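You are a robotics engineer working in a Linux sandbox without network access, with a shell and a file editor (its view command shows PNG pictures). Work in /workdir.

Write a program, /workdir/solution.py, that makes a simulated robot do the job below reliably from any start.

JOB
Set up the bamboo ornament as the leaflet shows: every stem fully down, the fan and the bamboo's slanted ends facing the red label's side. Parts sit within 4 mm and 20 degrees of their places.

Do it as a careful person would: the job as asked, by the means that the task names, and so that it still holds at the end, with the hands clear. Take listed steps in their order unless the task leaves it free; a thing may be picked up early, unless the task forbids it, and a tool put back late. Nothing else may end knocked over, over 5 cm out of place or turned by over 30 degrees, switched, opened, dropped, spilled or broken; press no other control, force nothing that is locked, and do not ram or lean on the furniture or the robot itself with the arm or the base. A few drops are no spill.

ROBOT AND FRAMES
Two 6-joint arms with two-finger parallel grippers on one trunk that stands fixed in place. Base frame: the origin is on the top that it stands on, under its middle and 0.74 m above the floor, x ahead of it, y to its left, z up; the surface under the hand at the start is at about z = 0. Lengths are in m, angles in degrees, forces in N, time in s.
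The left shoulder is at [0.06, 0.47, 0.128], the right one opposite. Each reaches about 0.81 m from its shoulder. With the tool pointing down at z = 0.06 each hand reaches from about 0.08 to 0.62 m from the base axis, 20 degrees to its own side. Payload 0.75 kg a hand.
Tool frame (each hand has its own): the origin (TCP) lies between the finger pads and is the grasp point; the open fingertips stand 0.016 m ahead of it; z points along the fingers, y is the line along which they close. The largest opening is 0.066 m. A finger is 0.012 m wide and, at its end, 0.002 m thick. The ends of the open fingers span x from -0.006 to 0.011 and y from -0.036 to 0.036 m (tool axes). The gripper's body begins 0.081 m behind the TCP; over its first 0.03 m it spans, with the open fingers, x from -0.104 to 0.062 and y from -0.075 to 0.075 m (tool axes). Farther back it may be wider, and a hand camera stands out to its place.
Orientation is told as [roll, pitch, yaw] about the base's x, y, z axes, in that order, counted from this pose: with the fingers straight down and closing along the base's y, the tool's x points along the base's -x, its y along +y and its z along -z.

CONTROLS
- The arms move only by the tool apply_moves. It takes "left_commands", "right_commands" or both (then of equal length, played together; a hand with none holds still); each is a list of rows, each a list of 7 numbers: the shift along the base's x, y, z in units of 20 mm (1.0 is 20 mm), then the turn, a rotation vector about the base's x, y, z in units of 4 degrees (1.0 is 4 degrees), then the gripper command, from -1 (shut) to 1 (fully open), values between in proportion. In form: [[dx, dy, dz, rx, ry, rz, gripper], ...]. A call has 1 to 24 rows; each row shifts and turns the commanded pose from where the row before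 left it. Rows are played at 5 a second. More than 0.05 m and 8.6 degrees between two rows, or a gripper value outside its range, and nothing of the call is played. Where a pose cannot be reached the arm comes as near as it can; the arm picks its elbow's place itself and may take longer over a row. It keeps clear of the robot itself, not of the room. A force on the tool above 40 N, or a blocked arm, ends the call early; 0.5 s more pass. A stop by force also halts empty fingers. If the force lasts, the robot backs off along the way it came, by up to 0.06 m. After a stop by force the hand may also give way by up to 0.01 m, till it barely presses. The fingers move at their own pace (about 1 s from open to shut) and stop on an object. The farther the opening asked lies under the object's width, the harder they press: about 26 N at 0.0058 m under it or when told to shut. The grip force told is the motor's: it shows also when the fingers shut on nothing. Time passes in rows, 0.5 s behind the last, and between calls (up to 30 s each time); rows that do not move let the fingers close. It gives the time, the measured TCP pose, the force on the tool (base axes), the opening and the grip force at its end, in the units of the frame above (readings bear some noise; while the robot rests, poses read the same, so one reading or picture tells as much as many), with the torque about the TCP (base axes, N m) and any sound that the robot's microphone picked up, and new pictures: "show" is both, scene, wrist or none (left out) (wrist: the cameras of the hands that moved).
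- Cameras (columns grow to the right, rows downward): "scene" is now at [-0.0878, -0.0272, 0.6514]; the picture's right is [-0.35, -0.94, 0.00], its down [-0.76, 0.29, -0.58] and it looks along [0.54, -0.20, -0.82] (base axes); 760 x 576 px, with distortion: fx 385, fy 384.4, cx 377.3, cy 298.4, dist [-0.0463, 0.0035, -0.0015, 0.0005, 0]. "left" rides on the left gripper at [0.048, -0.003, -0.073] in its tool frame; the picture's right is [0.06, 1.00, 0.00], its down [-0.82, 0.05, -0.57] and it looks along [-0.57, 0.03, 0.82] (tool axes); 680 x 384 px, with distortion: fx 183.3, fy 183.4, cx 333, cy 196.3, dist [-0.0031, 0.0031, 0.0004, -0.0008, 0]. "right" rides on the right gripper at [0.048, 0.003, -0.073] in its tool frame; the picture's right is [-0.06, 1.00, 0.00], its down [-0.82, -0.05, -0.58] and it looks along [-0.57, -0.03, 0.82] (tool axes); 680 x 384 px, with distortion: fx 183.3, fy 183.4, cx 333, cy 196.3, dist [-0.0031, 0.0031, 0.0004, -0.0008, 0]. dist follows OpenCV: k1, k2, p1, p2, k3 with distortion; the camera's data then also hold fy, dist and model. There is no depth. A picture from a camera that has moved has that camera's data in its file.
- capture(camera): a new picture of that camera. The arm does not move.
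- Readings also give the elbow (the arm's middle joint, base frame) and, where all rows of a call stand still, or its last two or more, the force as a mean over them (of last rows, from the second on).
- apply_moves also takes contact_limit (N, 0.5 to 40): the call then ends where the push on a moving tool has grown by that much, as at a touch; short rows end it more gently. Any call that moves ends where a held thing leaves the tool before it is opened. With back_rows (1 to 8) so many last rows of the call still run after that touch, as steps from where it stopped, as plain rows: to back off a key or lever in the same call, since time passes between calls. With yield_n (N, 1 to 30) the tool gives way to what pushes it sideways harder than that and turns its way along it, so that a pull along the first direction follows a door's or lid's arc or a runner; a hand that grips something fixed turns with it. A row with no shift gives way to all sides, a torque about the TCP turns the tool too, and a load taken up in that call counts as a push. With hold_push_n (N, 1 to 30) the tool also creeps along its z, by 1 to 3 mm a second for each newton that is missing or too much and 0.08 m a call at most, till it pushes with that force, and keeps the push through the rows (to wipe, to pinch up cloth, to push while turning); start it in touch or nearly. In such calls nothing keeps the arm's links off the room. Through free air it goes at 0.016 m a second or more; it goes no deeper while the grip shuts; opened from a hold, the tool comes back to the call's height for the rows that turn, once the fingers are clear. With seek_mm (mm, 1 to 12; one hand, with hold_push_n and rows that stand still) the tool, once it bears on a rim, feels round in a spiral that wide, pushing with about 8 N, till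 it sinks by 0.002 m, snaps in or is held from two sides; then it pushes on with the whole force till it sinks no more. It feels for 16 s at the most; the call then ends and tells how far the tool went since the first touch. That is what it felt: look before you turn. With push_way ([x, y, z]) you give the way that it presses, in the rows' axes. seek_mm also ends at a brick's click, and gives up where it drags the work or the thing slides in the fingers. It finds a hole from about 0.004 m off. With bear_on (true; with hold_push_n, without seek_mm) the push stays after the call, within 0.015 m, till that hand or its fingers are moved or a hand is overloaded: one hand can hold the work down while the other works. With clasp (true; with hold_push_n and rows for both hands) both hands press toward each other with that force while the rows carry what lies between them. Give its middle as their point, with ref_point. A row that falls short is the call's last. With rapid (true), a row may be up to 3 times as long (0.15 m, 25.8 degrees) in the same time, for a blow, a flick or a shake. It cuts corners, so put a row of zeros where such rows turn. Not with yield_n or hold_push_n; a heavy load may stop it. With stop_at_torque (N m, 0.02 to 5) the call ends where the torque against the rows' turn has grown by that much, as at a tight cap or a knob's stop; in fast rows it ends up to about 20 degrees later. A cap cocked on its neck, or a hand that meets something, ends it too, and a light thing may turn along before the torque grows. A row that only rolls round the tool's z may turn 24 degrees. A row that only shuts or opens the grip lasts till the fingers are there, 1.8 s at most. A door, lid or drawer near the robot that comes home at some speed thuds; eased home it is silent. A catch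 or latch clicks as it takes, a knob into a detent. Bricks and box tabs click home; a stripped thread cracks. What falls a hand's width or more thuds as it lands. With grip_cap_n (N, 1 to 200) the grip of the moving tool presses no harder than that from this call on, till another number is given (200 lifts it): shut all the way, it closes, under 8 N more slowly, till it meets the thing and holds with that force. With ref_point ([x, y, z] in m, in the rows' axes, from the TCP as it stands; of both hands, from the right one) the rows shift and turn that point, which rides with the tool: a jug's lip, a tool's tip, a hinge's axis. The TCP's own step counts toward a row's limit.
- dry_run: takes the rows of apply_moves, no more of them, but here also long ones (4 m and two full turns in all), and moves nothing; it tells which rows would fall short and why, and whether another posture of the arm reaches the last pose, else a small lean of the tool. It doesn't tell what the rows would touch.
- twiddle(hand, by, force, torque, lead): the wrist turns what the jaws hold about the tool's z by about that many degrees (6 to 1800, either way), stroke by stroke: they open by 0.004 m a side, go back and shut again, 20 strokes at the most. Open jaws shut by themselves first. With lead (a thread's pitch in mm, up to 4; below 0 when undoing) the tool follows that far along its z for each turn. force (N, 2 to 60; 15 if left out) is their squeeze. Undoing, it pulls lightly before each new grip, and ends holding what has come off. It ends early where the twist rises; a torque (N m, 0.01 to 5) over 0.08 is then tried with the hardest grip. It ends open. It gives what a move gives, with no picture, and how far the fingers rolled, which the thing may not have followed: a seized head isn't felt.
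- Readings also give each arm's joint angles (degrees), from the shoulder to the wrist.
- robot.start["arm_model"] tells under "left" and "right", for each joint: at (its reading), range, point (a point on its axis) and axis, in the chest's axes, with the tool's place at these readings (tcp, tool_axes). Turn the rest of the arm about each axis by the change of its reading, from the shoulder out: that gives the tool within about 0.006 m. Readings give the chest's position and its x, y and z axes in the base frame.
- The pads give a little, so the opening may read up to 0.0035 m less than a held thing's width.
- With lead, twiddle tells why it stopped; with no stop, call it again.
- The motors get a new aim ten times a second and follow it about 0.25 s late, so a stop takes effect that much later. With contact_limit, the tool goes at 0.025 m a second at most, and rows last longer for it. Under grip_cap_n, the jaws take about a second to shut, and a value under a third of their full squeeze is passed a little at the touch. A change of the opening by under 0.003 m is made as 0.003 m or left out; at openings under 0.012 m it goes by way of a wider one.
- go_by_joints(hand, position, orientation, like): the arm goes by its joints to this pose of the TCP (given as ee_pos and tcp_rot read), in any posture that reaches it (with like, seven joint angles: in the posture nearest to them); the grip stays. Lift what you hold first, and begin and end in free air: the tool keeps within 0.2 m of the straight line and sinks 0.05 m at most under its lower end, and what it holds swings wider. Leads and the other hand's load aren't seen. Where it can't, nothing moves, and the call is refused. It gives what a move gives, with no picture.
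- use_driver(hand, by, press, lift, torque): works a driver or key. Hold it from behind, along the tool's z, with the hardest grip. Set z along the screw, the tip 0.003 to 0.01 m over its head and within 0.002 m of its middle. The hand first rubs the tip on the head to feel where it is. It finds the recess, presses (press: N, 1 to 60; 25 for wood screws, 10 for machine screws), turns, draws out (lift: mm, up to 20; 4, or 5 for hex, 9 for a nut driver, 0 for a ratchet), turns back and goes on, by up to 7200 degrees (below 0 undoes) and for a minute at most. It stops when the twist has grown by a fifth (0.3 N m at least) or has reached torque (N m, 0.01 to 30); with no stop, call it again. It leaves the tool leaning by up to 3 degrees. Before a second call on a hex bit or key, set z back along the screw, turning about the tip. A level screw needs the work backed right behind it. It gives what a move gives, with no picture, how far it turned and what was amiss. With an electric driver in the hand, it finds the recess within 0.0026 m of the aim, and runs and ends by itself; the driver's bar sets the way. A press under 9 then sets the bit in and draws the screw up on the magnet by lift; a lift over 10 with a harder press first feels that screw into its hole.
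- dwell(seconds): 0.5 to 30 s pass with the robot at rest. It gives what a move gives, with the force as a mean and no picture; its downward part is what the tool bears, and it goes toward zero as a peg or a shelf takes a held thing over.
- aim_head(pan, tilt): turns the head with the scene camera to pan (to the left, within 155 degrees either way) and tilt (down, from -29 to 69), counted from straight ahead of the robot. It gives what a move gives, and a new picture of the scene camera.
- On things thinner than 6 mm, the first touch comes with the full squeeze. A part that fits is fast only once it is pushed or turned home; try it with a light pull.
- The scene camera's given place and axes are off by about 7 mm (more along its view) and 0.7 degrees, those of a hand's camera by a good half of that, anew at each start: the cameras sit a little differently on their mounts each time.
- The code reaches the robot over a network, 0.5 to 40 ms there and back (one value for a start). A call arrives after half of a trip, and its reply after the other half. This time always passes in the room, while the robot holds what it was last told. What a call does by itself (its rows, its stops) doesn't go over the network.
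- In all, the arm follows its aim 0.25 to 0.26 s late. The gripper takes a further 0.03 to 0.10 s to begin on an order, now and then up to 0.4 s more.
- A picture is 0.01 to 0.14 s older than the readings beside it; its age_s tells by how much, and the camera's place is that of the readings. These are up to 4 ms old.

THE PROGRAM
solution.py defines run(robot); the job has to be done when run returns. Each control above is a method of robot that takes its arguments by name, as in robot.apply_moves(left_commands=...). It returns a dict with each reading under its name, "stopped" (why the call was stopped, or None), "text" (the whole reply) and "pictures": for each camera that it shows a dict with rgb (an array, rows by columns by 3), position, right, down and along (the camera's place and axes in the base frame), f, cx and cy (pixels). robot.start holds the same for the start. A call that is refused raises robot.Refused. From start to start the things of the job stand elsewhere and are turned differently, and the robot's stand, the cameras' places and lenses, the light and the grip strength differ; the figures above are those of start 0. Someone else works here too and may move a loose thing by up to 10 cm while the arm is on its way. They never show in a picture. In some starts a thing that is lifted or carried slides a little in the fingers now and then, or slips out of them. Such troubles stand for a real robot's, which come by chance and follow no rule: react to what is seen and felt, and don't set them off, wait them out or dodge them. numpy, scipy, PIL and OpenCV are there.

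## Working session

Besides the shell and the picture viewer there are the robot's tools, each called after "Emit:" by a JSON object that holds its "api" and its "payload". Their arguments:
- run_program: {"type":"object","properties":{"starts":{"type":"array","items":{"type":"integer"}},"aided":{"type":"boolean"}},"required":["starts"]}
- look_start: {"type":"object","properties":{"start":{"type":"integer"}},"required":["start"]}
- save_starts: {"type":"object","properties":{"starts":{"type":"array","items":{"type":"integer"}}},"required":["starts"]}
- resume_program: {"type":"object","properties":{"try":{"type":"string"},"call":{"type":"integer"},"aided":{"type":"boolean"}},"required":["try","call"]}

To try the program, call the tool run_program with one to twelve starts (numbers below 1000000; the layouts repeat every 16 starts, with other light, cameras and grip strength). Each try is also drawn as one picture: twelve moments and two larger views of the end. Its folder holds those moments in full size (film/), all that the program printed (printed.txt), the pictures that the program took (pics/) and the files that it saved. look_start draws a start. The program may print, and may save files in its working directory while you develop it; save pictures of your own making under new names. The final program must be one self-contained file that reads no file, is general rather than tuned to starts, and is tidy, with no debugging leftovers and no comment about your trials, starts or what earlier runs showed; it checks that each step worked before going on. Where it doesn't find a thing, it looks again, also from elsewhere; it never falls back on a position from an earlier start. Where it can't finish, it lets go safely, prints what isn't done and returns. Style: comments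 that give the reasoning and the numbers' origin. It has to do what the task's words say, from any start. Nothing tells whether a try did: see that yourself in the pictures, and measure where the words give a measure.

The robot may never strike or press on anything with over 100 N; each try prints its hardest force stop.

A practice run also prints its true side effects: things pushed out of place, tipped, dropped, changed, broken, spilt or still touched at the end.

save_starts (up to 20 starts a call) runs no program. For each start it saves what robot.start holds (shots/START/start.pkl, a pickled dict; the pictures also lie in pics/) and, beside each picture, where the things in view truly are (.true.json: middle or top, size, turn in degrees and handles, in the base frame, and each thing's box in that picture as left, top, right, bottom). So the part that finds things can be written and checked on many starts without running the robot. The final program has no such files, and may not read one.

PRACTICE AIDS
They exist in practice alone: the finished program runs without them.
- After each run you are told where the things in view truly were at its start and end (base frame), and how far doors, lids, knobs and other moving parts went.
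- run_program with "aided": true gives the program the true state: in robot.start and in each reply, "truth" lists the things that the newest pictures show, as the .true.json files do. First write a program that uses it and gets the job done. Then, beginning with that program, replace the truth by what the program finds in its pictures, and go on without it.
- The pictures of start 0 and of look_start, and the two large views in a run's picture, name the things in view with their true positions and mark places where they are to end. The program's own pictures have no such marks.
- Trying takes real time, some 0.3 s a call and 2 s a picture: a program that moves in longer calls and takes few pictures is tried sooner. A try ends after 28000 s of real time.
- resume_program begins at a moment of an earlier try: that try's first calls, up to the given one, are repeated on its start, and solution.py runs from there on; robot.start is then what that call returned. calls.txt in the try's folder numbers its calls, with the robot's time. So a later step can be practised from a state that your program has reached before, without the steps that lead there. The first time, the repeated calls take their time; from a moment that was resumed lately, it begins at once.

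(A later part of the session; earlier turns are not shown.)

```bash
cd /workdir && cat src/e_view.py src/f_scene.py
```

```text
# ---------------------------------------------------------------- pictures

class Lens:
    """A hand camera, with its pictures' distortion taken out."""

    def __init__(self, picture):
        self.focal = np.array([picture["f"], picture.get("fy", picture["f"])])
        self.centre = np.array([picture["cx"], picture["cy"]])
        self.size = np.array(picture["rgb"].shape[1::-1])
        matrix = np.diag([*self.focal, 1.0])
        matrix[:2, 2] = self.centre
        self.maps = cv2.initUndistortRectifyMap(matrix, np.array(picture.get("dist", [0.0] * 5)),
                                                None, matrix, tuple(self.size), cv2.CV_32FC1)

    def straightened(self, rgb):
        return cv2.remap(np.ascontiguousarray(rgb), *self.maps, cv2.INTER_CUBIC)

    def pixels(self, points):
        """Of points in camera axes; those behind the camera land far outside the picture."""
        return points[..., :2] / np.maximum(points[..., 2:], 1e-4) * self.focal + self.centre

    def rays(self, pixels):
        return np.concatenate([(pixels - self.centre) / self.focal, np.ones_like(pixels[..., :1])], -1)

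    def open_area(self, camera, opening):
        """The pixels that the hand's own fingers do not cover, with 2 mm to spare."""
        area = np.ones(self.size[::-1], np.uint8)
        area[(self.maps[0] < 2) | (self.maps[0] > self.size[0] - 3)
             | (self.maps[1] < 2) | (self.maps[1] > self.size[1] - 3)] = 0
        for side in (-1, 1):
            corners = np.array([(x * MM, side * (opening / 2 + y * MM), (z + 2.5) * MM)
                                for z, x0, x1, thick in FINGER[:-1] for x in (x0 - 1, x1 + 1)
                                for y in (-1.5, thick + 1.5)])
            finger = self.pixels(carry(inverse(camera), corners))
            # Its carriage, too near the lens to project, fills the picture's lower corner.
            border, root = (side > 0) * self.size[0], finger[finger[:, 1].argmax(), 0]
            carriage = [(border, 0.44 * self.size[1]), (border, self.size[1]), (root, self.size[1])]
            cv2.fillConvexPoly(area, cv2.convexHull(np.vstack([finger, carriage]).astype(np.int32)), 0)
        return area


def lookup(image, pixels):
    """The image's values at the nearest pixels; what lies outside gets those of its border."""
    columns = np.clip(pixels[..., 0] + 0.5, 0, image.shape[1] - 1).astype(np.intp)
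    return image[np.clip(pixels[..., 1] + 0.5, 0, image.shape[0] - 1).astype(np.intp), columns]


class View:
    """A picture of a hand camera, with the arm's reading at that time."""

    def __init__(self, arm, reply):
        self.arm, self.lens, self.reading = arm, arm.lens, arm.reading
        self.rgb = self.lens.straightened(reply["pictures"][arm.side]["rgb"])
        self.opening = arm.width
        self.bits = colour_bits(self.rgb) | OPEN
        self.bits *= self.lens.open_area(arm.camera, self.opening)
        self.place()

    def place(self):
        """Works out the camera's pose with the arm's errors as they are known by now."""
        self.tool = self.arm.true_tool(*self.reading, self.arm.errors)
        self.camera = self.tool @ self.arm.camera
        self.eye = self.camera[:3, 3]

    def pixels(self, points):
        return self.lens.pixels((points - self.eye) @ self.camera[:3, :3])

    def without(self, parts):
        """This view with these parts blanked out, so that their colours speak for nothing else."""
        rest = copy(self)
        rest.bits = self.bits.copy()
        for part in parts:
            for piece in part.kind.look.pieces:
                points = carry(inverse(self.camera) @ part.frame, piece.points)
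                points = points[points[:, 2] > 20 * MM]
                if len(points) > 2:
                    hull = cv2.convexHull(self.lens.pixels(points).round().astype(np.int32))
                    spare = (2 * MM + 2 * piece.rough) * self.lens.focal[0] / points[:, 2].mean() + 1
                    cv2.fillConvexPoly(rest.bits, hull, 0)
                    cv2.polylines(rest.bits, [hull], True, 0, int(2 * spare))
        return rest

    def on_level(self, pixels, z):
        """Where the rays through these pixels meet a level plane."""
        rays = self.lens.rays(pixels) @ self.camera[:3, :3].T
        return self.eye + rays * (z - self.eye[2]) / np.minimum(rays[..., 2:], -1e-3)


# ---------------------------------------------------------------- the base's holes

def dark_spots(rgb):
    """The outlines (32 pixels each, to a fraction) of dark ellipses on a bright ground."""
    grey = rgb.astype(np.float32).mean(2)
    ground = cv2.morphologyEx(grey, cv2.MORPH_CLOSE, np.ones((51, 51), np.uint8))
    dark = ((grey < 0.62 * ground) & (ground > 110)).astype(np.uint8)
    angle = np.linspace(0, 2 * np.pi, 32, endpoint=False)
    circle, across = np.c_[np.cos(angle), np.sin(angle)], np.arange(-2, 3.01, 0.25)
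    spots = []
    for contour in cv2.findContours(dark, cv2.RETR_LIST, cv2.CHAIN_APPROX_NONE)[0]:
        if len(contour) < 7:
            continue
        middle, sizes, slant = cv2.fitEllipse(contour)
        half = np.array(sizes) / 2
        if not (0.6 < half[0] and half[1] < min(45, half[0] / 0.3)
                and 0.8 < cv2.contourArea(contour) / (np.pi * half.prod()) < 1.15
                and lookup(dark, np.array(middle))):
            continue
        axes = turn(Z, slant * DEG)[:2, :2]
        rim, outward = circle * half @ axes.T + middle, unit(circle / half @ axes.T)
        line = rim[:, None] + outward[:, None] * across[:, None]
        rise = np.diff(map_coordinates(grey, line[..., ::-1].transpose(2, 0, 1), order=1), axis=1)
        weight = np.maximum(rise, 0) ** 2 + 1e-9
        spots.append(rim + outward * (weight @ (across[1:] - 0.125) / weight.sum(1))[:, None])
    return spots


def find_holes(view):
    """Looks for the base's pattern of holes in one view. Gives the numbers of the holes found
    and the pixels of their middles, or None. The camera's pose may be some degrees off."""
    spots = []
    for outline in dark_spots(view.rgb):
        rim = view.on_level(outline, BASE_TOP * MM)[:, :2]
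        if norm(rim - view.eye[:2]).max() < 0.7:
            fit = np.linalg.lstsq(np.c_[2 * rim, np.ones(len(rim))], (rim ** 2).sum(1), rcond=None)[0]
            radii = norm(rim - fit[:2])
            if 4 * MM < radii.mean() < 19 * MM and radii.std() < 0.17 * radii.mean():
                spots.append((*fit[:2], radii.mean()))
    if len(spots) < 5:
        return None
    spots = np.array(spots)
    seen, model = spots[:, :2] @ [1, 1j], HOLES @ [1, 1j]
    alike = np.abs(np.log(spots[:, 2, None] / HOLE_RADII)) < 0.38
    # Any two spots taken for any two holes fix a turn, a scale and a shift; the best one wins.
    i, k = np.nonzero(alike)
    a, b = np.triu_indices(len(i), 1)
    usable = np.abs(model[k[a]] - model[k[b]]) > 50 * MM
    a, b = a[usable], b[usable]
    factor = (seen[i[a]] - seen[i[b]]) / (model[k[a]] - model[k[b]])
    usable = np.abs(np.abs(factor) - 1) < 0.25
    if not usable.any():
        return None
    a, factor = a[usable], factor[usable]
    guess = seen[i[a], None] + factor[:, None] * (model - model[k[a], None])
    apart = np.where(alike, np.abs(guess[:, None] - seen[:, None]), 1)
    best = apart[np.minimum(apart.min(1), 9 * MM).sum(1).argmin()]
    holes = np.flatnonzero(best.min(0) < 7 * MM)
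    if len(holes) < 6:
        return None
    middles = spots[best.argmin(0)[holes], :2]
    return holes, view.pixels(np.c_[middles, np.full(len(holes), BASE_TOP * MM)])


def level_pose(x, y, yaw):
    return along(X, x) @ along(Y, y) @ turn(Z, yaw)


def base_from_holes(view, holes, pixels):
    """(x, y, yaw) of the base as one view has it."""
    seen, model = view.on_level(pixels, BASE_TOP * MM)[:, :2] @ [1, 1j], HOLES[holes] @ [1, 1j]
    yaw = np.angle(np.vdot(model - model.mean(), seen - seen.mean()))
    middle = seen.mean() - np.exp(1j * yaw) * model.mean()
    return np.array([middle.real, middle.imag, yaw])


def calibrate(arms, sightings):
    """Fits both arms' errors and the base's place to views of its holes: [(view, holes, pixels)].
    Gives the base's pose and how badly each view fits (about 1 is usual)."""
    count = len(Arm.ERROR_SIZES)
    sizes = np.r_[Arm.ERROR_SIZES, Arm.ERROR_SIZES, 0.05, 0.05, 0.5]
    start = np.r_[arms[0].errors, arms[1].errors, base_from_holes(*sightings[-1])]
    # Besides the pixels' own noise, each view may be off as a whole by what the model leaves out.
    whiteners = []
    for view, _, pixels in sightings:
        points = carry(inverse(view.camera), view.on_level(pixels, BASE_TOP * MM))
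        nudges = twist(np.diag([0.4 * MM] * 3 + [0.12 * DEG] * 3))
        effects = (view.lens.pixels(carry(nudges, points)) - pixels).reshape(6, -1)
        spread = effects.T @ effects + 0.15 ** 2 * np.eye(pixels.size)
        whiteners.append(np.linalg.inv(np.linalg.cholesky(spread)))

    def misfits(x):
        mouths = carry(level_pose(*x[-3:]), HOLE_MOUTHS)
        result = [None] * len(sightings)
        for arm, errors in zip(arms, (x[:count], x[count:-3])):
            own = [n for n, sighting in enumerate(sightings) if sighting[0].arm is arm]
            if own:
                joints, tools = map(np.array, zip(*(sightings[n][0].reading for n in own)))
                cameras = arm.true_tool(joints, tools, errors) @ arm.mount @ twist(errors[9:])
                for n, seen in zip(own, arm.lens.pixels(carry(inverse(cameras), mouths))):
                    _, holes, pixels = sightings[n]
                    result[n] = whiteners[n] @ (seen[holes] - pixels).ravel()
        return result

    def residuals(x):
        return np.concatenate(misfits(x) + [x[:-3] / sizes[:-3]])

    x = least_squares(residuals, start, x_scale=sizes, loss="soft_l1", f_scale=2, max_nfev=40).x
    arms[0].errors, arms[1].errors = x[:count], x[count:-3]
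    return level_pose(*x[-3:]), np.array([np.sqrt(np.mean(m ** 2)) for m in misfits(x)])


# ---------------------------------------------------------------- what stands on the table

class Part:
    def __init__(self, kind, frame=None):
        self.kind = kind
        self.place = frame  # its frame, unless it is held; while it is lost, its last known one
        self.lost = frame is None
        self.holder = None  # the Arm that has it; then `grip` is its frame in the tool's
        self.grip = None

    @property
    def frame(self):
        return self.holder.tool @ self.grip if self.holder else self.place

    def put(self, frame):
        self.place, self.lost = frame, False
        if self.holder:
            self.grip = inverse(self.holder.tool) @ frame

    def pass_to(self, arm):
        """Notes that this arm now has it, or none."""
        frame = self.frame
        if self.holder:
            self.holder.load = None
        self.holder = arm
        if arm:
            arm.load = self
        self.put(frame)

    def balls_in(self, frame):
        balls = self.kind.balls()
        return np.c_[carry(frame, balls[:, :3]), balls[:, 3]]

    def point(self, height):
        """A point of its axis, so many mm over its foot."""
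        return self.frame[:3, 3] + np.multiply.outer(np.multiply(height, MM), self.frame[:3, 2])

    @property
    def upright(self):
        return self.frame[2, 2] > 0.94


ORIGIN = np.eye(4)
TABLE = Solid(ORIGIN, (-1000, 1500), (-1500, 1500), (-200, 0))
# The robot's own mast and arm bases, and the neighbouring work place with its leads, boxes and
# chart, which is simply kept out of. It starts 0.15 m to the robot's left at the nearest.
FIXED = [cylinder(ORIGIN, 58, (0, 60)), cylinder(shift([-0.01, 0, 0]), 45, (0, 300)),
         Solid(ORIGIN, (-160, 20), (-70, 70), (300, 750))]
for _shoulder in SHOULDERS.values():
    FIXED += [cylinder(shift(_shoulder * [1, 1, 0]), 112, (0, 22)),
              cylinder(shift(_shoulder * [1, 1, 0]), 72, (0, 160))]
NEIGHBOUR = [Solid(ORIGIN, (150, 410), (185, 900), (0, 16)),
             Solid(ORIGIN, (390, 800), (150, 900), (0, 105)),
             Solid(ORIGIN, (500, 800), (270, 900), (0, 330))]
# Till the table has been looked over, all of it counts as covered with things as high as a
# sprig in its stand, its middle as high as the tall bamboo, and its far side as the leaflet.
UNSEEN = [Solid(ORIGIN, (-50, 800), (-750, 200), (0, 135)),
          Solid(ORIGIN, (120, 800), (-300, 200), (0, 195)),
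          Solid(ORIGIN, (470, 800), (-550, 150), (0, 270))]


class Scene:
    def __init__(self):
        self.rng = np.random.default_rng(0)
        self.base = None      # its pose
        self.leaflet = None   # its pose
        self.stands = {}      # a solid for each of STANDS
        self.parts = [Part(kind) for kind in ORDER]
        self.unseen = UNSEEN  # where there may be things not yet found

    def standing(self, without=None):
        """The parts whose places are known and that no hand holds."""
        return [part for part in self.parts if not (part is without or part.lost or part.holder)]

    def things(self, without=None, base=True):
        """The solids of all that has been found, which may hide something or be in the way."""
        found = list(self.stands.values())
        if base and self.base is not None:
            found.append(Solid(self.base, (-BASE_HALF, BASE_HALF), (-BASE_HALF, BASE_HALF), (0, RIM_TOP)))
        if self.leaflet is not None:
            found += leaflet_solids(self.leaflet)
        return found + [solid for part in self.standing(without) for solid in part.kind.solids(part.frame)]

    def obstacles(self, without=None, table=TABLE):
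        return self.things(without) + FIXED + NEIGHBOUR + self.unseen + [table]

    def seat(self, hole):
        """The frame of a part that stands fully down in a hole."""
        return self.base @ shift([*HOLES[hole], HOLE_FLOOR * MM])

    def hole_of(self, part):
        """The number of the base's hole that a part stands in, or None."""
        if part.lost or part.holder or not part.upright:
            return None
        foot = carry(inverse(self.base), part.point([0]))[0]
        apart = norm(HOLES - foot[:2])
        return apart.argmin() if apart.min() < 7 * MM and foot[2] < (BASE_TOP - 5) * MM else None

    def part_in(self, hole):
        return next((part for part in self.parts if self.hole_of(part) == hole), None)

    def move_base(self, frame):
        for part in self.parts:
            if self.hole_of(part) is not None:
                part.put(frame @ inverse(self.base) @ part.frame)
        self.base = frame

    def done(self, hole):
        """Whether the hole's part is in it, with about half of the job's 20 degrees to spare and
        a millimetre of its 4 for the error in measuring."""
        part = self.part_in(hole)
        if part is None or part.kind is not ORDER[hole]:
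            return False
        turned = wrapped((heading(part.frame) - heading(self.base)) * part.kind.faces)
        return part.frame[2, 3] < (HOLE_FLOOR + 3) * MM and abs(turned) <= 11 * DEG * part.kind.faces


def leaflet_solids(frame):
    return [Solid(frame @ turn(X, -LEAFLET_LEAN), (-LEAFLET_HALF, LEAFLET_HALF), (0, 40),
                  (0, LEAFLET_SLOPE)),
            Solid(frame, (-LEAFLET_HALF, LEAFLET_HALF), (60, 195), (0, 110))]
```

```bash
cd /workdir && cat src/g_find.py src/h_plan.py
```

```text
# ---------------------------------------------------------------- finding things by their colours

def bits_at(view, frames, points):
    """The view's colour bits (poses, points) where it shows these points of a thing."""
    seen_from = (inverse(view.camera) @ frames).astype(np.float32)
    x, y, z = (seen_from[:, i, :3] @ points.T + seen_from[:, i, 3:] for i in range(3))
    z = np.maximum(z, np.float32(1e-3))
    (fx, fy), (cx, cy), (width, height) = (
        v.tolist() for v in (view.lens.focal, view.lens.centre + 0.5, view.lens.size))
    return view.bits.ravel()[np.clip(y / z * fy + cy, 0, height - 1).astype(np.int32) * width
                             + np.clip(x / z * fx + cx, 0, width - 1).astype(np.int32)]


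def agreement(look, frames, views, shown=None):
    """How well the views' colours bear out a thing at each of these poses: near 1 if each of its
    sections is seen in its colours, 0 if nothing is known, below 0 if they speak against it.
    Near views count most. `shown` may tell for each view which patches nothing else hides."""
    count, points = len(look.points), np.vstack([look.points, look.around])
    right, wrong = np.zeros((2, len(frames), count), np.float32)
    filled, empty = np.zeros((2, len(frames), len(look.around)), np.float32)
    for n, view in enumerate(views):
        bits = bits_at(view, frames, points)
        bits, around = bits[:, :count], bits[:, count:]
        eyes = carry(inverse(frames), view.eye[None])[:, 0].astype(np.float32)
        distance = norm(eyes - look.points.mean(0))[:, None]
        trust = np.minimum(1, 0.22 / distance) ** 2
        facing = np.maximum(eyes @ look.areas.T - (look.points * look.areas).sum(1), 0) * (trust / distance)
        if shown is not None:
            facing *= shown[n]
        hit = bits & look.good > 0
        right += facing * hit
        wrong += facing * ((bits > 0) & ~hit & (bits & look.idle == 0))
        filled += trust * (around & look.colour > 0)
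        empty += trust * ((around > 0) & (around & look.colour == 0))
    shares = (look.sections[:, None] == np.unique(look.sections)).astype(np.float32)
    shares /= norm(look.areas) @ shares
    right, wrong = right @ shares, wrong @ shares
    score = ((right - wrong) / (right + wrong + 0.04)).mean(1)
    if len(look.around):
        # A point beside the thing may lie before or behind it in most views, but not in all.
        score -= 0.7 * np.clip((filled - 2 * empty) / (filled + empty + 0.1), 0, 1).mean(1)
    return score


class Guess:
    """What is expected of a pose before looking: a frame, and by how much (one sigma) it may be
    shifted along and turned about the axes of a pivot."""

    def __init__(self, frame, pivot, millimetres, degrees):
        self.frame, self.pivot = frame, pivot
        self.spread = np.r_[np.broadcast_to(millimetres, 3) * MM, np.broadcast_to(degrees, 3) * DEG]

    def frames(self, steps):
        """The poses that lie so many sigmas off."""
        return self.pivot @ twist(steps * self.spread) @ inverse(self.pivot) @ self.frame


def level_guess(frame, millimetres, degrees):
    return Guess(frame, frame, (millimetres, millimetres, 0), (0, 0, degrees))


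def evolve(score, crowd, vary, rounds=12, size=150):
    """The best of a crowd that is thinned out and varied again and again, ever less."""
    scores = score(crowd)
    for scale, kept in zip(np.geomspace(1, 0.06, rounds), np.geomspace(size / 5, 4, rounds)):
        best = np.argsort(-scores)[:int(kept)]
        young = vary(crowd[np.resize(best, size)], scale)
        crowd, scores = np.concatenate([crowd[best], young]), np.r_[scores[best], score(young)]
    return crowd[scores.argmax()]


def search_near(look, guess, views, rng, solids=None, balls=None):
    """The pose near a guess that the colours bear out best, as steps of that guess."""
    shown = None if solids is None else [
        unhidden(view.eye, carry(guess.frame, look.points), solids, balls) for view in views]

    def score(steps):
        return agreement(look, guess.frames(steps), views, shown) - 0.004 * (steps ** 2).sum(1)

    def vary(steps, scale):
        return steps + scale * rng.normal(0, 0.8, steps.shape) * (rng.random(steps.shape) < 0.6)

    return evolve(score, rng.normal(0, 1, (400, 6)) * np.linspace(0, 1.3, 400)[:, None], vary)


def search_level(look, views, places, yaws, rng):
    """The best pose on the table for a thing at or near one of the places (x, y), and its score."""
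    def score(poses):
        return agreement(look, level_pose(*poses.T), views)

    def vary(poses, scale):
        return poses + scale * rng.normal(0, [10 * MM, 10 * MM, 8 * DEG], poses.shape)

    best = evolve(score, np.c_[places, yaws], vary)
    return level_pose(*best), score(best[None])[0]


# The space over the table in which parts are looked for, a point every centimetre.
SPACE = (grid(np.arange(-40, 680, 10), np.arange(-660, 260, 10), np.r_[8:160:12]) * MM).astype(np.float32)


def likely_places(colour, views, others):
    """Points of SPACE, 2 cm apart, that most views show in this colour, the likeliest first."""
    right, wrong, hits = np.zeros((3, len(SPACE)), np.float32)
    for view in views:
        # Widened, as a thin thing would fall between the points.
        wide = cv2.dilate(view.bits & colour, np.ones((5, 5), np.uint8)) | view.bits & OPEN
        wide[[0, -1]] = wide[:, [0, -1]] = 0
        bits = lookup(wide, view.pixels(SPACE))
        hit, trust = bits & colour > 0, np.minimum(1, 0.22 / norm(SPACE - view.eye)) ** 2
        right, wrong, hits = right + trust * hit, wrong + trust * (bits == OPEN), hits + hit
    support = (right - 0.6 * wrong) / (right + wrong + 0.6) * (hits > 1)
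    best = np.argsort(-support)[:8000]
    points = SPACE[best[support[best] > 0.1]]
    points, places = points[gaps(points, 0.0, others) > 5 * MM], []
    while len(points) and len(places) < 400:
        places.append(points[0])
        points = points[norm(points - points[0]) > 18 * MM]
    return np.array(places).reshape(-1, 3)


def search_part(kind, views, places, others, base, rng):
    """The likeliest pose of a part whose colour is at one of the places, and its score."""
    hull = np.vstack([piece.points[::3] for piece in kind.look.pieces])
    core = along(Z, np.linspace(36, kind.length - 10, 6) * MM)[:, :3, 3]

    def rest(frames):
        """How far each is over what it could rest on (a top, a hole's floor), in mm."""
        lowest = carry(frames, hull)[..., 2].min(1) / MM
        on_base = np.abs(carry(inverse(base), frames[:, :3, 3])[:, :2]).max(1) < BASE_HALF * MM
        upright = frames[:, 2, 2] > 0.94
        return lowest - np.where(on_base, np.where(upright, HOLE_FLOOR, RIM_TOP), upright * STAND_FLOOR / 2)

    def score(frames):
        # It may also lean on something, so being off the ground costs only so much.
        adrift = np.maximum(np.minimum(rest(frames), 25), -rest(frames))
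        overlap = np.maximum(4 * MM - gaps(carry(frames, core), 0.0, others).min(1), 0) / MM
        return agreement(kind.look, frames, views) - 0.015 * np.maximum(adrift - 3, 0) - 0.05 * overlap

    def vary(frames, scale):
        # About the heart or about the foot, as either may be known better than the other.
        pivots = along(Z, rng.choice([0, kind.heart], len(frames)) * MM)
        steps = rng.normal(0, [5 * MM] * 2 + [8 * MM] + [10 * DEG] * 2 + [50 * DEG], (len(frames), 6))
        return frames @ pivots @ twist(scale * steps * (rng.random(steps.shape) < 0.5)) @ inverse(pivots)

    # It stands, or else it lies on its side, stands on its head, or leans on something.
    found = []
    for tilts, count in ((0,), 600), ((45, 80, 85, 90, 180), 1200):
        hearts = places[(rng.random(count) ** 2 * len(places)).astype(int)] + rng.normal(0, 4 * MM, (count, 3))
        frames = (shift(hearts) @ turn(Z, rng.uniform(0, 2 * np.pi, count))
                  @ turn(X, rng.choice(tilts, count) * DEG)
                  @ turn(Z, rng.uniform(0, 2 * np.pi, count)) @ along(Z, -kind.heart * MM))
        frames[::2, 2, 3] -= rest(frames[::2]) * MM
        found.append(evolve(score, frames, vary, rounds=13))
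    return found, score(np.array(found))


# ---------------------------------------------------------------- measuring things by their outlines

def outline(look, frame, view):
    """Points on a thing's outline in a view: their places in its frame, their outward directions
    in the picture, the colours to expect inside, and the outline's roughness."""
    seen_from = inverse(view.camera) @ frame
    eye, rows, polygons = inverse(seen_from)[:3, 3], [], []
    for piece in look.pieces:
        points = carry(seen_from, piece.points)
        ahead = np.flatnonzero(points[:, 2] > 8 * MM)
        if len(ahead) < 3 or (piece.normal is not None
                              and unit(eye - piece.points.mean(0)) @ piece.normal < 0.2):
            continue
        pixels = view.lens.pixels(points)
        first = ahead[cv2.convexHull(pixels[ahead].astype(np.float32), returnPoints=False)[:, 0]]
        second = np.roll(first, -1)
        sides = pixels[second] - pixels[first]
        outward = unit(sides)[:, ::-1] * [1, -1]
        # A point every 2.5 pixels, as the middle of the piece is seen; 90 points at the most.
        pixel = norm(points.mean(0)) / view.lens.focal[0]
        ends = np.r_[0, np.cumsum(np.minimum(
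            norm(sides), norm(piece.points[second] - piece.points[first]) / pixel))]
        count = int(np.clip(ends[-1] / 2.5, 8, 90))
        at = np.interp((np.arange(count) + 0.5) * ends[-1] / count, ends, np.arange(len(ends)))
        side, share = at.astype(int), at[:, None] % 1
        places = piece.points[first[side]] * (1 - share) + piece.points[second[side]] * share
        rows.append(np.c_[places, outward[side], piece.colours[first[side]] & piece.colours[second[side]],
                          np.full(count, piece.rough), np.full(count, len(polygons) if piece.normal is None else -1)])
        if piece.normal is None:
            polygons.append((pixels[first], outward, piece.rough / pixel))
    rows = np.vstack(rows + [np.zeros((0, 8))])
    pixels = view.lens.pixels(carry(seen_from, rows[:, :3]))
    keep = lookup(view.bits, pixels) > 0
    for n, (corners, outward, rough) in enumerate(polygons):
        inside = (pixels @ outward.T - (corners * outward).sum(1)).max(1) < 0.5 + rough
        keep &= ~inside | (rows[:, 7] == n) | (rows[:, 7] < 0)
    rows = rows[keep]
    return rows[:, :3], rows[:, 3:5], rows[:, 5].astype(np.uint16), rows[:, 6]


ACROSS = np.arange(-12, 12.1, 0.5)  # pixels across an outline at which its edge is looked for


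def edge_profiles(view, pixels, outward, colours):
    """Along the line through each point of an outline: how sharply the picture changes, and how
    much that looks like the edge of this thing."""
    line = (pixels[:, None] + outward[:, None] * ACROSS[:, None]).astype(np.float32)
    sideways = (0.7 * outward[:, None, ::-1] * [1, -1]).astype(np.float32)
    rgb = sum(cv2.remap(view.rgb, line + n * sideways, None, cv2.INTER_LINEAR).astype(np.float32)
              for n in (-1, 0, 1)) / 3
    bits = lookup(view.bits, line)
    step = np.roll(rgb, -2, 1) - np.roll(rgb, 2, 1)
    change = np.where(colours[:, None], norm(step), np.maximum(step.sum(2), 0) / 3 ** 0.5)
    own = bits & colours[:, None] > 0
    inside = sum(np.roll(own, n, 1) * 1.0 for n in (2, 3, 5)) / 3
    outside = sum(np.roll(own, -n, 1) * 1.0 for n in (3, 4, 6)) / 3
    contrast = change / (40 + np.minimum(np.roll(rgb, 3, 1), np.roll(rgb, -3, 1)).mean(2))
    likeness = np.tanh(1.5 * contrast) * np.where(colours[:, None], (0.15 + inside) * (1 - 0.75 * outside), 1)
    likeness *= ((change >= np.roll(change, 1, 1)) & (change > np.roll(change, -1, 1))
                 & (np.roll(bits, 2, 1) > 0) & (np.roll(bits, -2, 1) > 0) & (np.abs(ACROSS) < 9))
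    return change, likeness


Fit = namedtuple("Fit", "frame steps doubt support count")
# Support, the share of an outline that met an edge: 0.6 to 1 for a true fit, under 0.45 for a false one.
FOUND, SURE = 0.5, 0.6


def refine(look, guess, views, steps=None, solids=(), balls=None, slack=2.0 * MM, wobble=0.5 * MM):
    """Fits a thing's outline to the edges in the views, from `steps` of the guess on, which may
    be off by `slack`. Each view as a whole may be off by `wobble`. Gives the pose, the covariance
    of its steps, the share of the outline that met an edge, and the number of outline points."""
    steps = np.zeros(6) if steps is None else steps
    count, shifts = len(views), np.zeros(2 * len(views))
    doubt, met = np.eye(6), np.zeros(0)
    for reach in np.geomspace(slack, 0.3 * MM, 4):
        frames = guess.frames(steps + np.vstack([np.zeros(6), 0.01 * np.eye(6)]))
        blocks = []
        for n, view in enumerate(views):
            points, outward, colours, rough = outline(look, frames[0], view)
            free = unhidden(view.eye, carry(frames[0], points), solids, balls) if len(points) else []
            if not np.any(free):
                continue
            points, outward, colours, rough = points[free], outward[free], colours[free], rough[free]
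            places = carry(frames, points)
            pixels = view.pixels(places)
            magnify = norm(view.pixels(places[0] + MM * unit(np.cross(
                places[0] - view.eye, outward[:, ::-1] * [1, -1] @ view.camera[:3, :2].T))) - pixels[0]) / MM
            slopes = np.zeros((len(points), 6 + 2 * count))
            slopes[:, :6] = ((pixels[1:] - pixels[0]) * outward).sum(2).T / 0.01
            slopes[:, 6 + 2 * n:8 + 2 * n] = outward * wobble * magnify[:, None]
            expected = slopes[:, 6:] @ shifts
            noise = np.hypot(0.35, rough * magnify)
            change, likeness = edge_profiles(view, pixels[0], outward, colours)
            width = np.hypot(noise + 0.4, reach * magnify)[:, None]
            peak = (likeness * np.exp(-0.5 * ((ACROSS - expected[:, None]) / width) ** 2)).argmax(1)
            around = np.clip(peak[:, None] + [-1, 0, 1], 0, len(ACROSS) - 1)
            before, top, after = np.take_along_axis(change, around, 1).T
            found = ACROSS[peak] + 0.25 * np.clip((after - before) / (2 * top - before - after + 1e-6), -1, 1)
            blocks.append(np.c_[slopes / noise[:, None], (found - expected) / noise, width[:, 0] / noise,
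                                likeness[np.arange(len(peak)), peak]])
        if not blocks:
            break
        block = np.vstack(blocks)
        slopes, (offsets, width, likeness) = block[:, :-3], block[:, -3:].T
        state, move = np.r_[steps, shifts], np.zeros(6 + 2 * count)
        for tolerance in (width, (width + 1.5) / 2, 1.5):
            left = offsets - slopes @ move
            # Neighbouring points err alike, so each counts for a third only.
            weight = np.minimum(1, 2 * likeness) / (1 + (left / tolerance) ** 2) ** 1.5 / 3
            normal = slopes.T * weight @ slopes + np.eye(len(state))
            move = np.linalg.solve(normal, slopes.T @ (weight * offsets) - state)
        steps, shifts = np.split(state + move, [6])
        doubt, met = np.linalg.inv(normal)[:6, :6], (np.abs(left) < 2.5) & (likeness > 0.12)
    return Fit(guess.frames(steps), steps, doubt, met.sum() / max(len(met), 1), len(met))


def locate(look, guess, views, rng, solids=(), balls=None):
    """The best fit near a guess: by colour first, then by outline. That has false minima, mostly
    in a bamboo's turn, so it is shaken up a few times."""
    def fit_from(steps):
        return refine(look, guess, views, steps, solids, balls)

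    def merit(fit):
        return fit.support - 0.004 * (fit.steps ** 2).sum()

    best = max(fit_from(np.zeros(6)), fit_from(search_near(look, guess, views, rng, solids, balls)), key=merit)
    for _ in range(8):
        loose = rng.multivariate_normal(np.zeros(6), best.doubt)
        best = max(best, fit_from(best.steps + np.clip(8 * loose, -1, 1)), key=merit)
    return best


def part_guess(kind, frame, millimetres, degrees, turning):
    return Guess(frame, frame @ along(Z, kind.heart * MM), millimetres,
                 (degrees, degrees, turning if kind.faces else 0))


def best_views(views, points, count):
    """Those that have most of the points in the picture, and are nearest."""
    worth = np.array([(lookup(view.bits, view.pixels(points)) > 0).mean() / norm(view.eye - points.mean(0))
                      for view in views])
    return [views[n] for n in np.argsort(-worth)[:count] if worth[n] > 0]


def axis_points(kind, frame):
    return carry(frame, along(Z, np.linspace(25, kind.length, 5) * MM)[:, :3, 3])


def find_part(kind, views, scene):
    """Looks for a part anywhere among the things found so far. Gives the best Fit, or None.
    A candidate found by colour has to be borne out by its outline; else the next one is tried."""
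    others = scene.things()
    rest = [view.without(scene.standing()) for view in views]
    places, fits = likely_places(kind.colour, rest, others + FIXED), []
    for _ in range(4):
        if not len(places) or any(fit.support > SURE for fit in fits):
            break
        near = norm(places - places[0]) < 0.13
        frames, scores = search_part(kind, rest, places[near][:30], others + FIXED, scene.base, scene.rng)
        for frame, score in zip(frames, scores):
            if score > max(0.1, scores.max() - 0.15):
                fits.append(locate(kind.look, part_guess(kind, frame, 5, 7, 30),
                                   best_views(views, axis_points(kind, frame), 5), scene.rng, others))
        places = places[~near]
    return max((fit for fit in fits if fit.count > 40), key=lambda fit: fit.support, default=None)


def find_block(look, views, middle, reach, scene, solids):
    """Looks for the base or a stand within reach of a point. Gives a Fit."""
    rng = scene.rng
    frame, _ = search_level(look, views, middle[:2] + rng.uniform(-reach, reach, (2500, 2)),
                            rng.uniform(-np.pi, np.pi, 2500), rng)
    views = best_views(views, carry(frame, look.points[::5]), 5)
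    return locate(look, level_guess(frame, 5, 5), views, rng, solids)


def find_stands(views, scene):
    """Looks for a stand under each upright part that is in none yet."""
    for part in scene.standing():
        foot = part.point([0]) * [1, 1, 0]
        if part.upright and gaps(foot, 0.0, scene.things(part))[0] > 0:
            fits = {half: find_block(look, views, foot[0], 60 * MM, scene, scene.things())
                    for half, look in STANDS.items()}
            (x, y), fit = max(fits.items(), key=lambda item: item[1].support)
            stand = Solid(fit.frame, (-x, x), (-y, y), (0, STAND_TOP))
            if fit.support > FOUND and stand.distance(foot + 10 * MM * Z)[0] < -5 * MM:
                scene.stands[x, y] = stand


# ---------------------------------------------------------------- where to look from

def outlooks(arm, targets, distances, rng):
    """Postures, clear of everything, from which the arm's camera has one of the targets in the
    open upper part of its picture. Gives them with the camera's poses."""
    count = len(targets)
    roll = rng.uniform(-np.pi, np.pi, count) * (rng.random(count) < 0.5)
    tools = (tool_facing(rng.uniform(-np.pi, np.pi, count), rng.uniform(0, 85 * DEG, count))
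             @ turn(Z, roll))
    cameras = tools @ arm.camera
    pixels = rng.uniform([0.2, 0.16], [0.8, 0.33], (count, 2)) * arm.lens.size
    rays = unit((cameras[:, :3, :3] @ arm.lens.rays(pixels)[..., None])[..., 0])
    tools[:, :3, 3] = targets - rays * rng.uniform(*distances, (count, 1)) - cameras[:, :3, 3]
    q, room = posture(tools, arm.shoulder)
    good = np.flatnonzero(room > 2 * DEG)[:400]
    good = good[arm.clearance(q[good]) > 16 * MM]
    return q[good], tools[good] @ arm.camera


def in_picture(arm, cameras, points):
    area = arm.lens.open_area(arm.camera, arm.width)
    return lookup(area, arm.lens.pixels(carry(inverse(cameras), points))) > 0


def unhidden(eyes, points, solids, balls=None):
    """Whether nothing lies between each eye (..., 3) and each point (n, 3)."""
    toward = eyes[..., None, :] - points
    length = norm(toward)[..., None]
    steps = np.minimum(np.r_[4, 8, 13:60:7, 62:250:12] * MM, length - 25 * MM)
    probes = points[:, None] + steps[..., None] * (toward / length)[..., None, :]
    return gaps(probes, 0.0, solids, balls).min(-1) > 0


# ---------------------------------------------------------------- how to hold a part

AZIMUTHS = np.arange(0, 360, 10) * DEG


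class Grasps:
    """The ways to hold a kind of part. Each has a height on its axis, a tilt (0: from the top,
    180: from the foot) and a depth (how far the TCP goes past the axis), and comes in all
    AZIMUTHS round the axis. `tools` are the tool's poses in the part's frame."""

    def __init__(self, kind):
        if kind.stem == kind.head:
            heights = np.r_[kind.neck + 3:15:-14]
        else:
            heights = np.r_[np.linspace(kind.neck + 12, kind.length - 14,
                                        1 + (kind.length - kind.neck - 20) // 12), 12:kind.neck - 8:11]
        ways = grid(heights, np.r_[0:91:10, 110:181:35], [-8, 0])
        self.height, self.tilt, self.depth = ways.T
        on_head = self.height > kind.neck
        self.width = 2 * MM * np.where(on_head, kind.depth or kind.head, kind.stem)
        self.tools = (along(Z, self.height[:, None] * MM)
                      @ tool_facing(AZIMUTHS, self.tilt[:, None] * DEG)
                      @ along(Z, self.depth[:, None] * MM))
        self.opening = min(WIDEST, 2 * (kind.depth or kind.head) * MM + 16 * MM)
        own = kind.solids(ORIGIN)
        self.usable = np.zeros(self.tools.shape[:2], bool)
        for n, tools in enumerate(self.tools):
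            tools = tools if kind.depth else tools[:1]
            shut, apart = gripper_balls(self.width[n] + 3 * MM), gripper_balls(self.opening)
            coming = tools[:, None] @ along(Z, np.array([0, -15, -30, -45]) * MM)
            self.usable[n] = (
                (gaps(carry(tools, shut[:, :3]), shut[:, 3], own).min(-1) > 0)
                & (gaps(carry(coming, apart[:, :3]), apart[:, 3], own).min((1, 2)) > 4 * MM))


GRASPS = {}
BACK_OFF = 45 * MM   # the fingers come and go along their own axis from this far
HOVER = (BASE_TOP - HOLE_FLOOR + 12) * MM   # over its seat, a part waits 12 mm above the hole
LET_GO = 10 * MM     # it may be let go this far above its seat: it slides down the rest


def grasps_of(kind):
    if kind not in GRASPS:
        GRASPS[kind] = Grasps(kind)
    return GRASPS[kind]


def ease(arm, stages, solids, shun_other=False):
    """Rates short straight moves that belong together. A stage is (tool poses, opening).
    Gives a cost for each move, infinite where it cannot be made."""
    q, room = posture(np.array([tools for tools, _ in stages]), arm.shoulder)
    swing = np.abs(q - q[0]).max((0, 2))
    room = room.min(0)
    gap = np.where((room > 0) & (swing < 55 * DEG), AMPLE, -1.0)
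    for postures, (_, opening) in zip(q, stages):
        opening = np.broadcast_to(opening, gap.shape)
        for width in np.unique(opening):
            alive = np.flatnonzero((gap > 0) & (opening == width))
            for some in np.array_split(alive, len(alive) // 600 + 1):
                gap[some] = np.minimum(gap[some], arm.clearance(
                    postures[some], gripper_balls(width), solids, shun_other))
    cost = (6 * np.exp(-gap / (5 * MM)) + 1.5 * np.exp(-room.clip(0) / (7 * DEG))
            + (swing / (35 * DEG)) ** 2)
    return np.where(gap > 1 * MM, cost, np.inf)


def backed_off(tools, share=1.0):
    return tools @ along(Z, -share * BACK_OFF)


def placing_ease(arm, hole, tools, width, opening, part):
    """For grasps (tool poses in the frame of the part in its seat)."""
    seat = arm.scene.seat(hole)
    deep = seat @ along(Z, LET_GO) @ tools
    return ease(arm, [(deep, opening), (seat @ along(Z, HOVER) @ tools, width),
                      (backed_off(deep, 0.5), opening), (backed_off(deep), opening)],
                arm.scene.solids(part))


def way_out(part):
    """The shift that frees a part: up its axis out of a hole, else straight up."""
    upright = part.frame[2, 2] > 0.9
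    if part.hole is not None:
        return HOVER * Z
    return (part.frame[:3, 2] if upright and part.frame[2, 3] > 3 * MM else Z) * 42 * MM


def picking_ease(arm, part, tools, width, opening):
    tools = part.frame @ tools
    # The fingertips may come close to the table: it lies a little lower for this.
    solids = arm.scene.solids(part, table=False) + [Solid(ORIGIN, (-1000, 1500), (-1500, 1500), (-200, -4))]
    cost = ease(arm, [(tools, opening), (backed_off(tools, 0.5), opening), (backed_off(tools), opening),
                      (shift(way_out(part)) @ tools, width)], solids)
    lowest = carry(tools, gripper_balls(WIDEST)[:4, :3])[..., 2].min(-1)
    return np.where(lowest > 2.5 * MM, cost, np.inf)


def rate(grasps, function, wanted=True):
    """Applies a rating to the usable grasps; gives a table (way, azimuth)."""
    costs = np.full(grasps.usable.shape, np.inf)
    chosen = np.nonzero(grasps.usable & wanted)
    if len(chosen[0]):
        costs[chosen] = function(grasps.tools[chosen], grasps.width[chosen[0]])
    return costs
```

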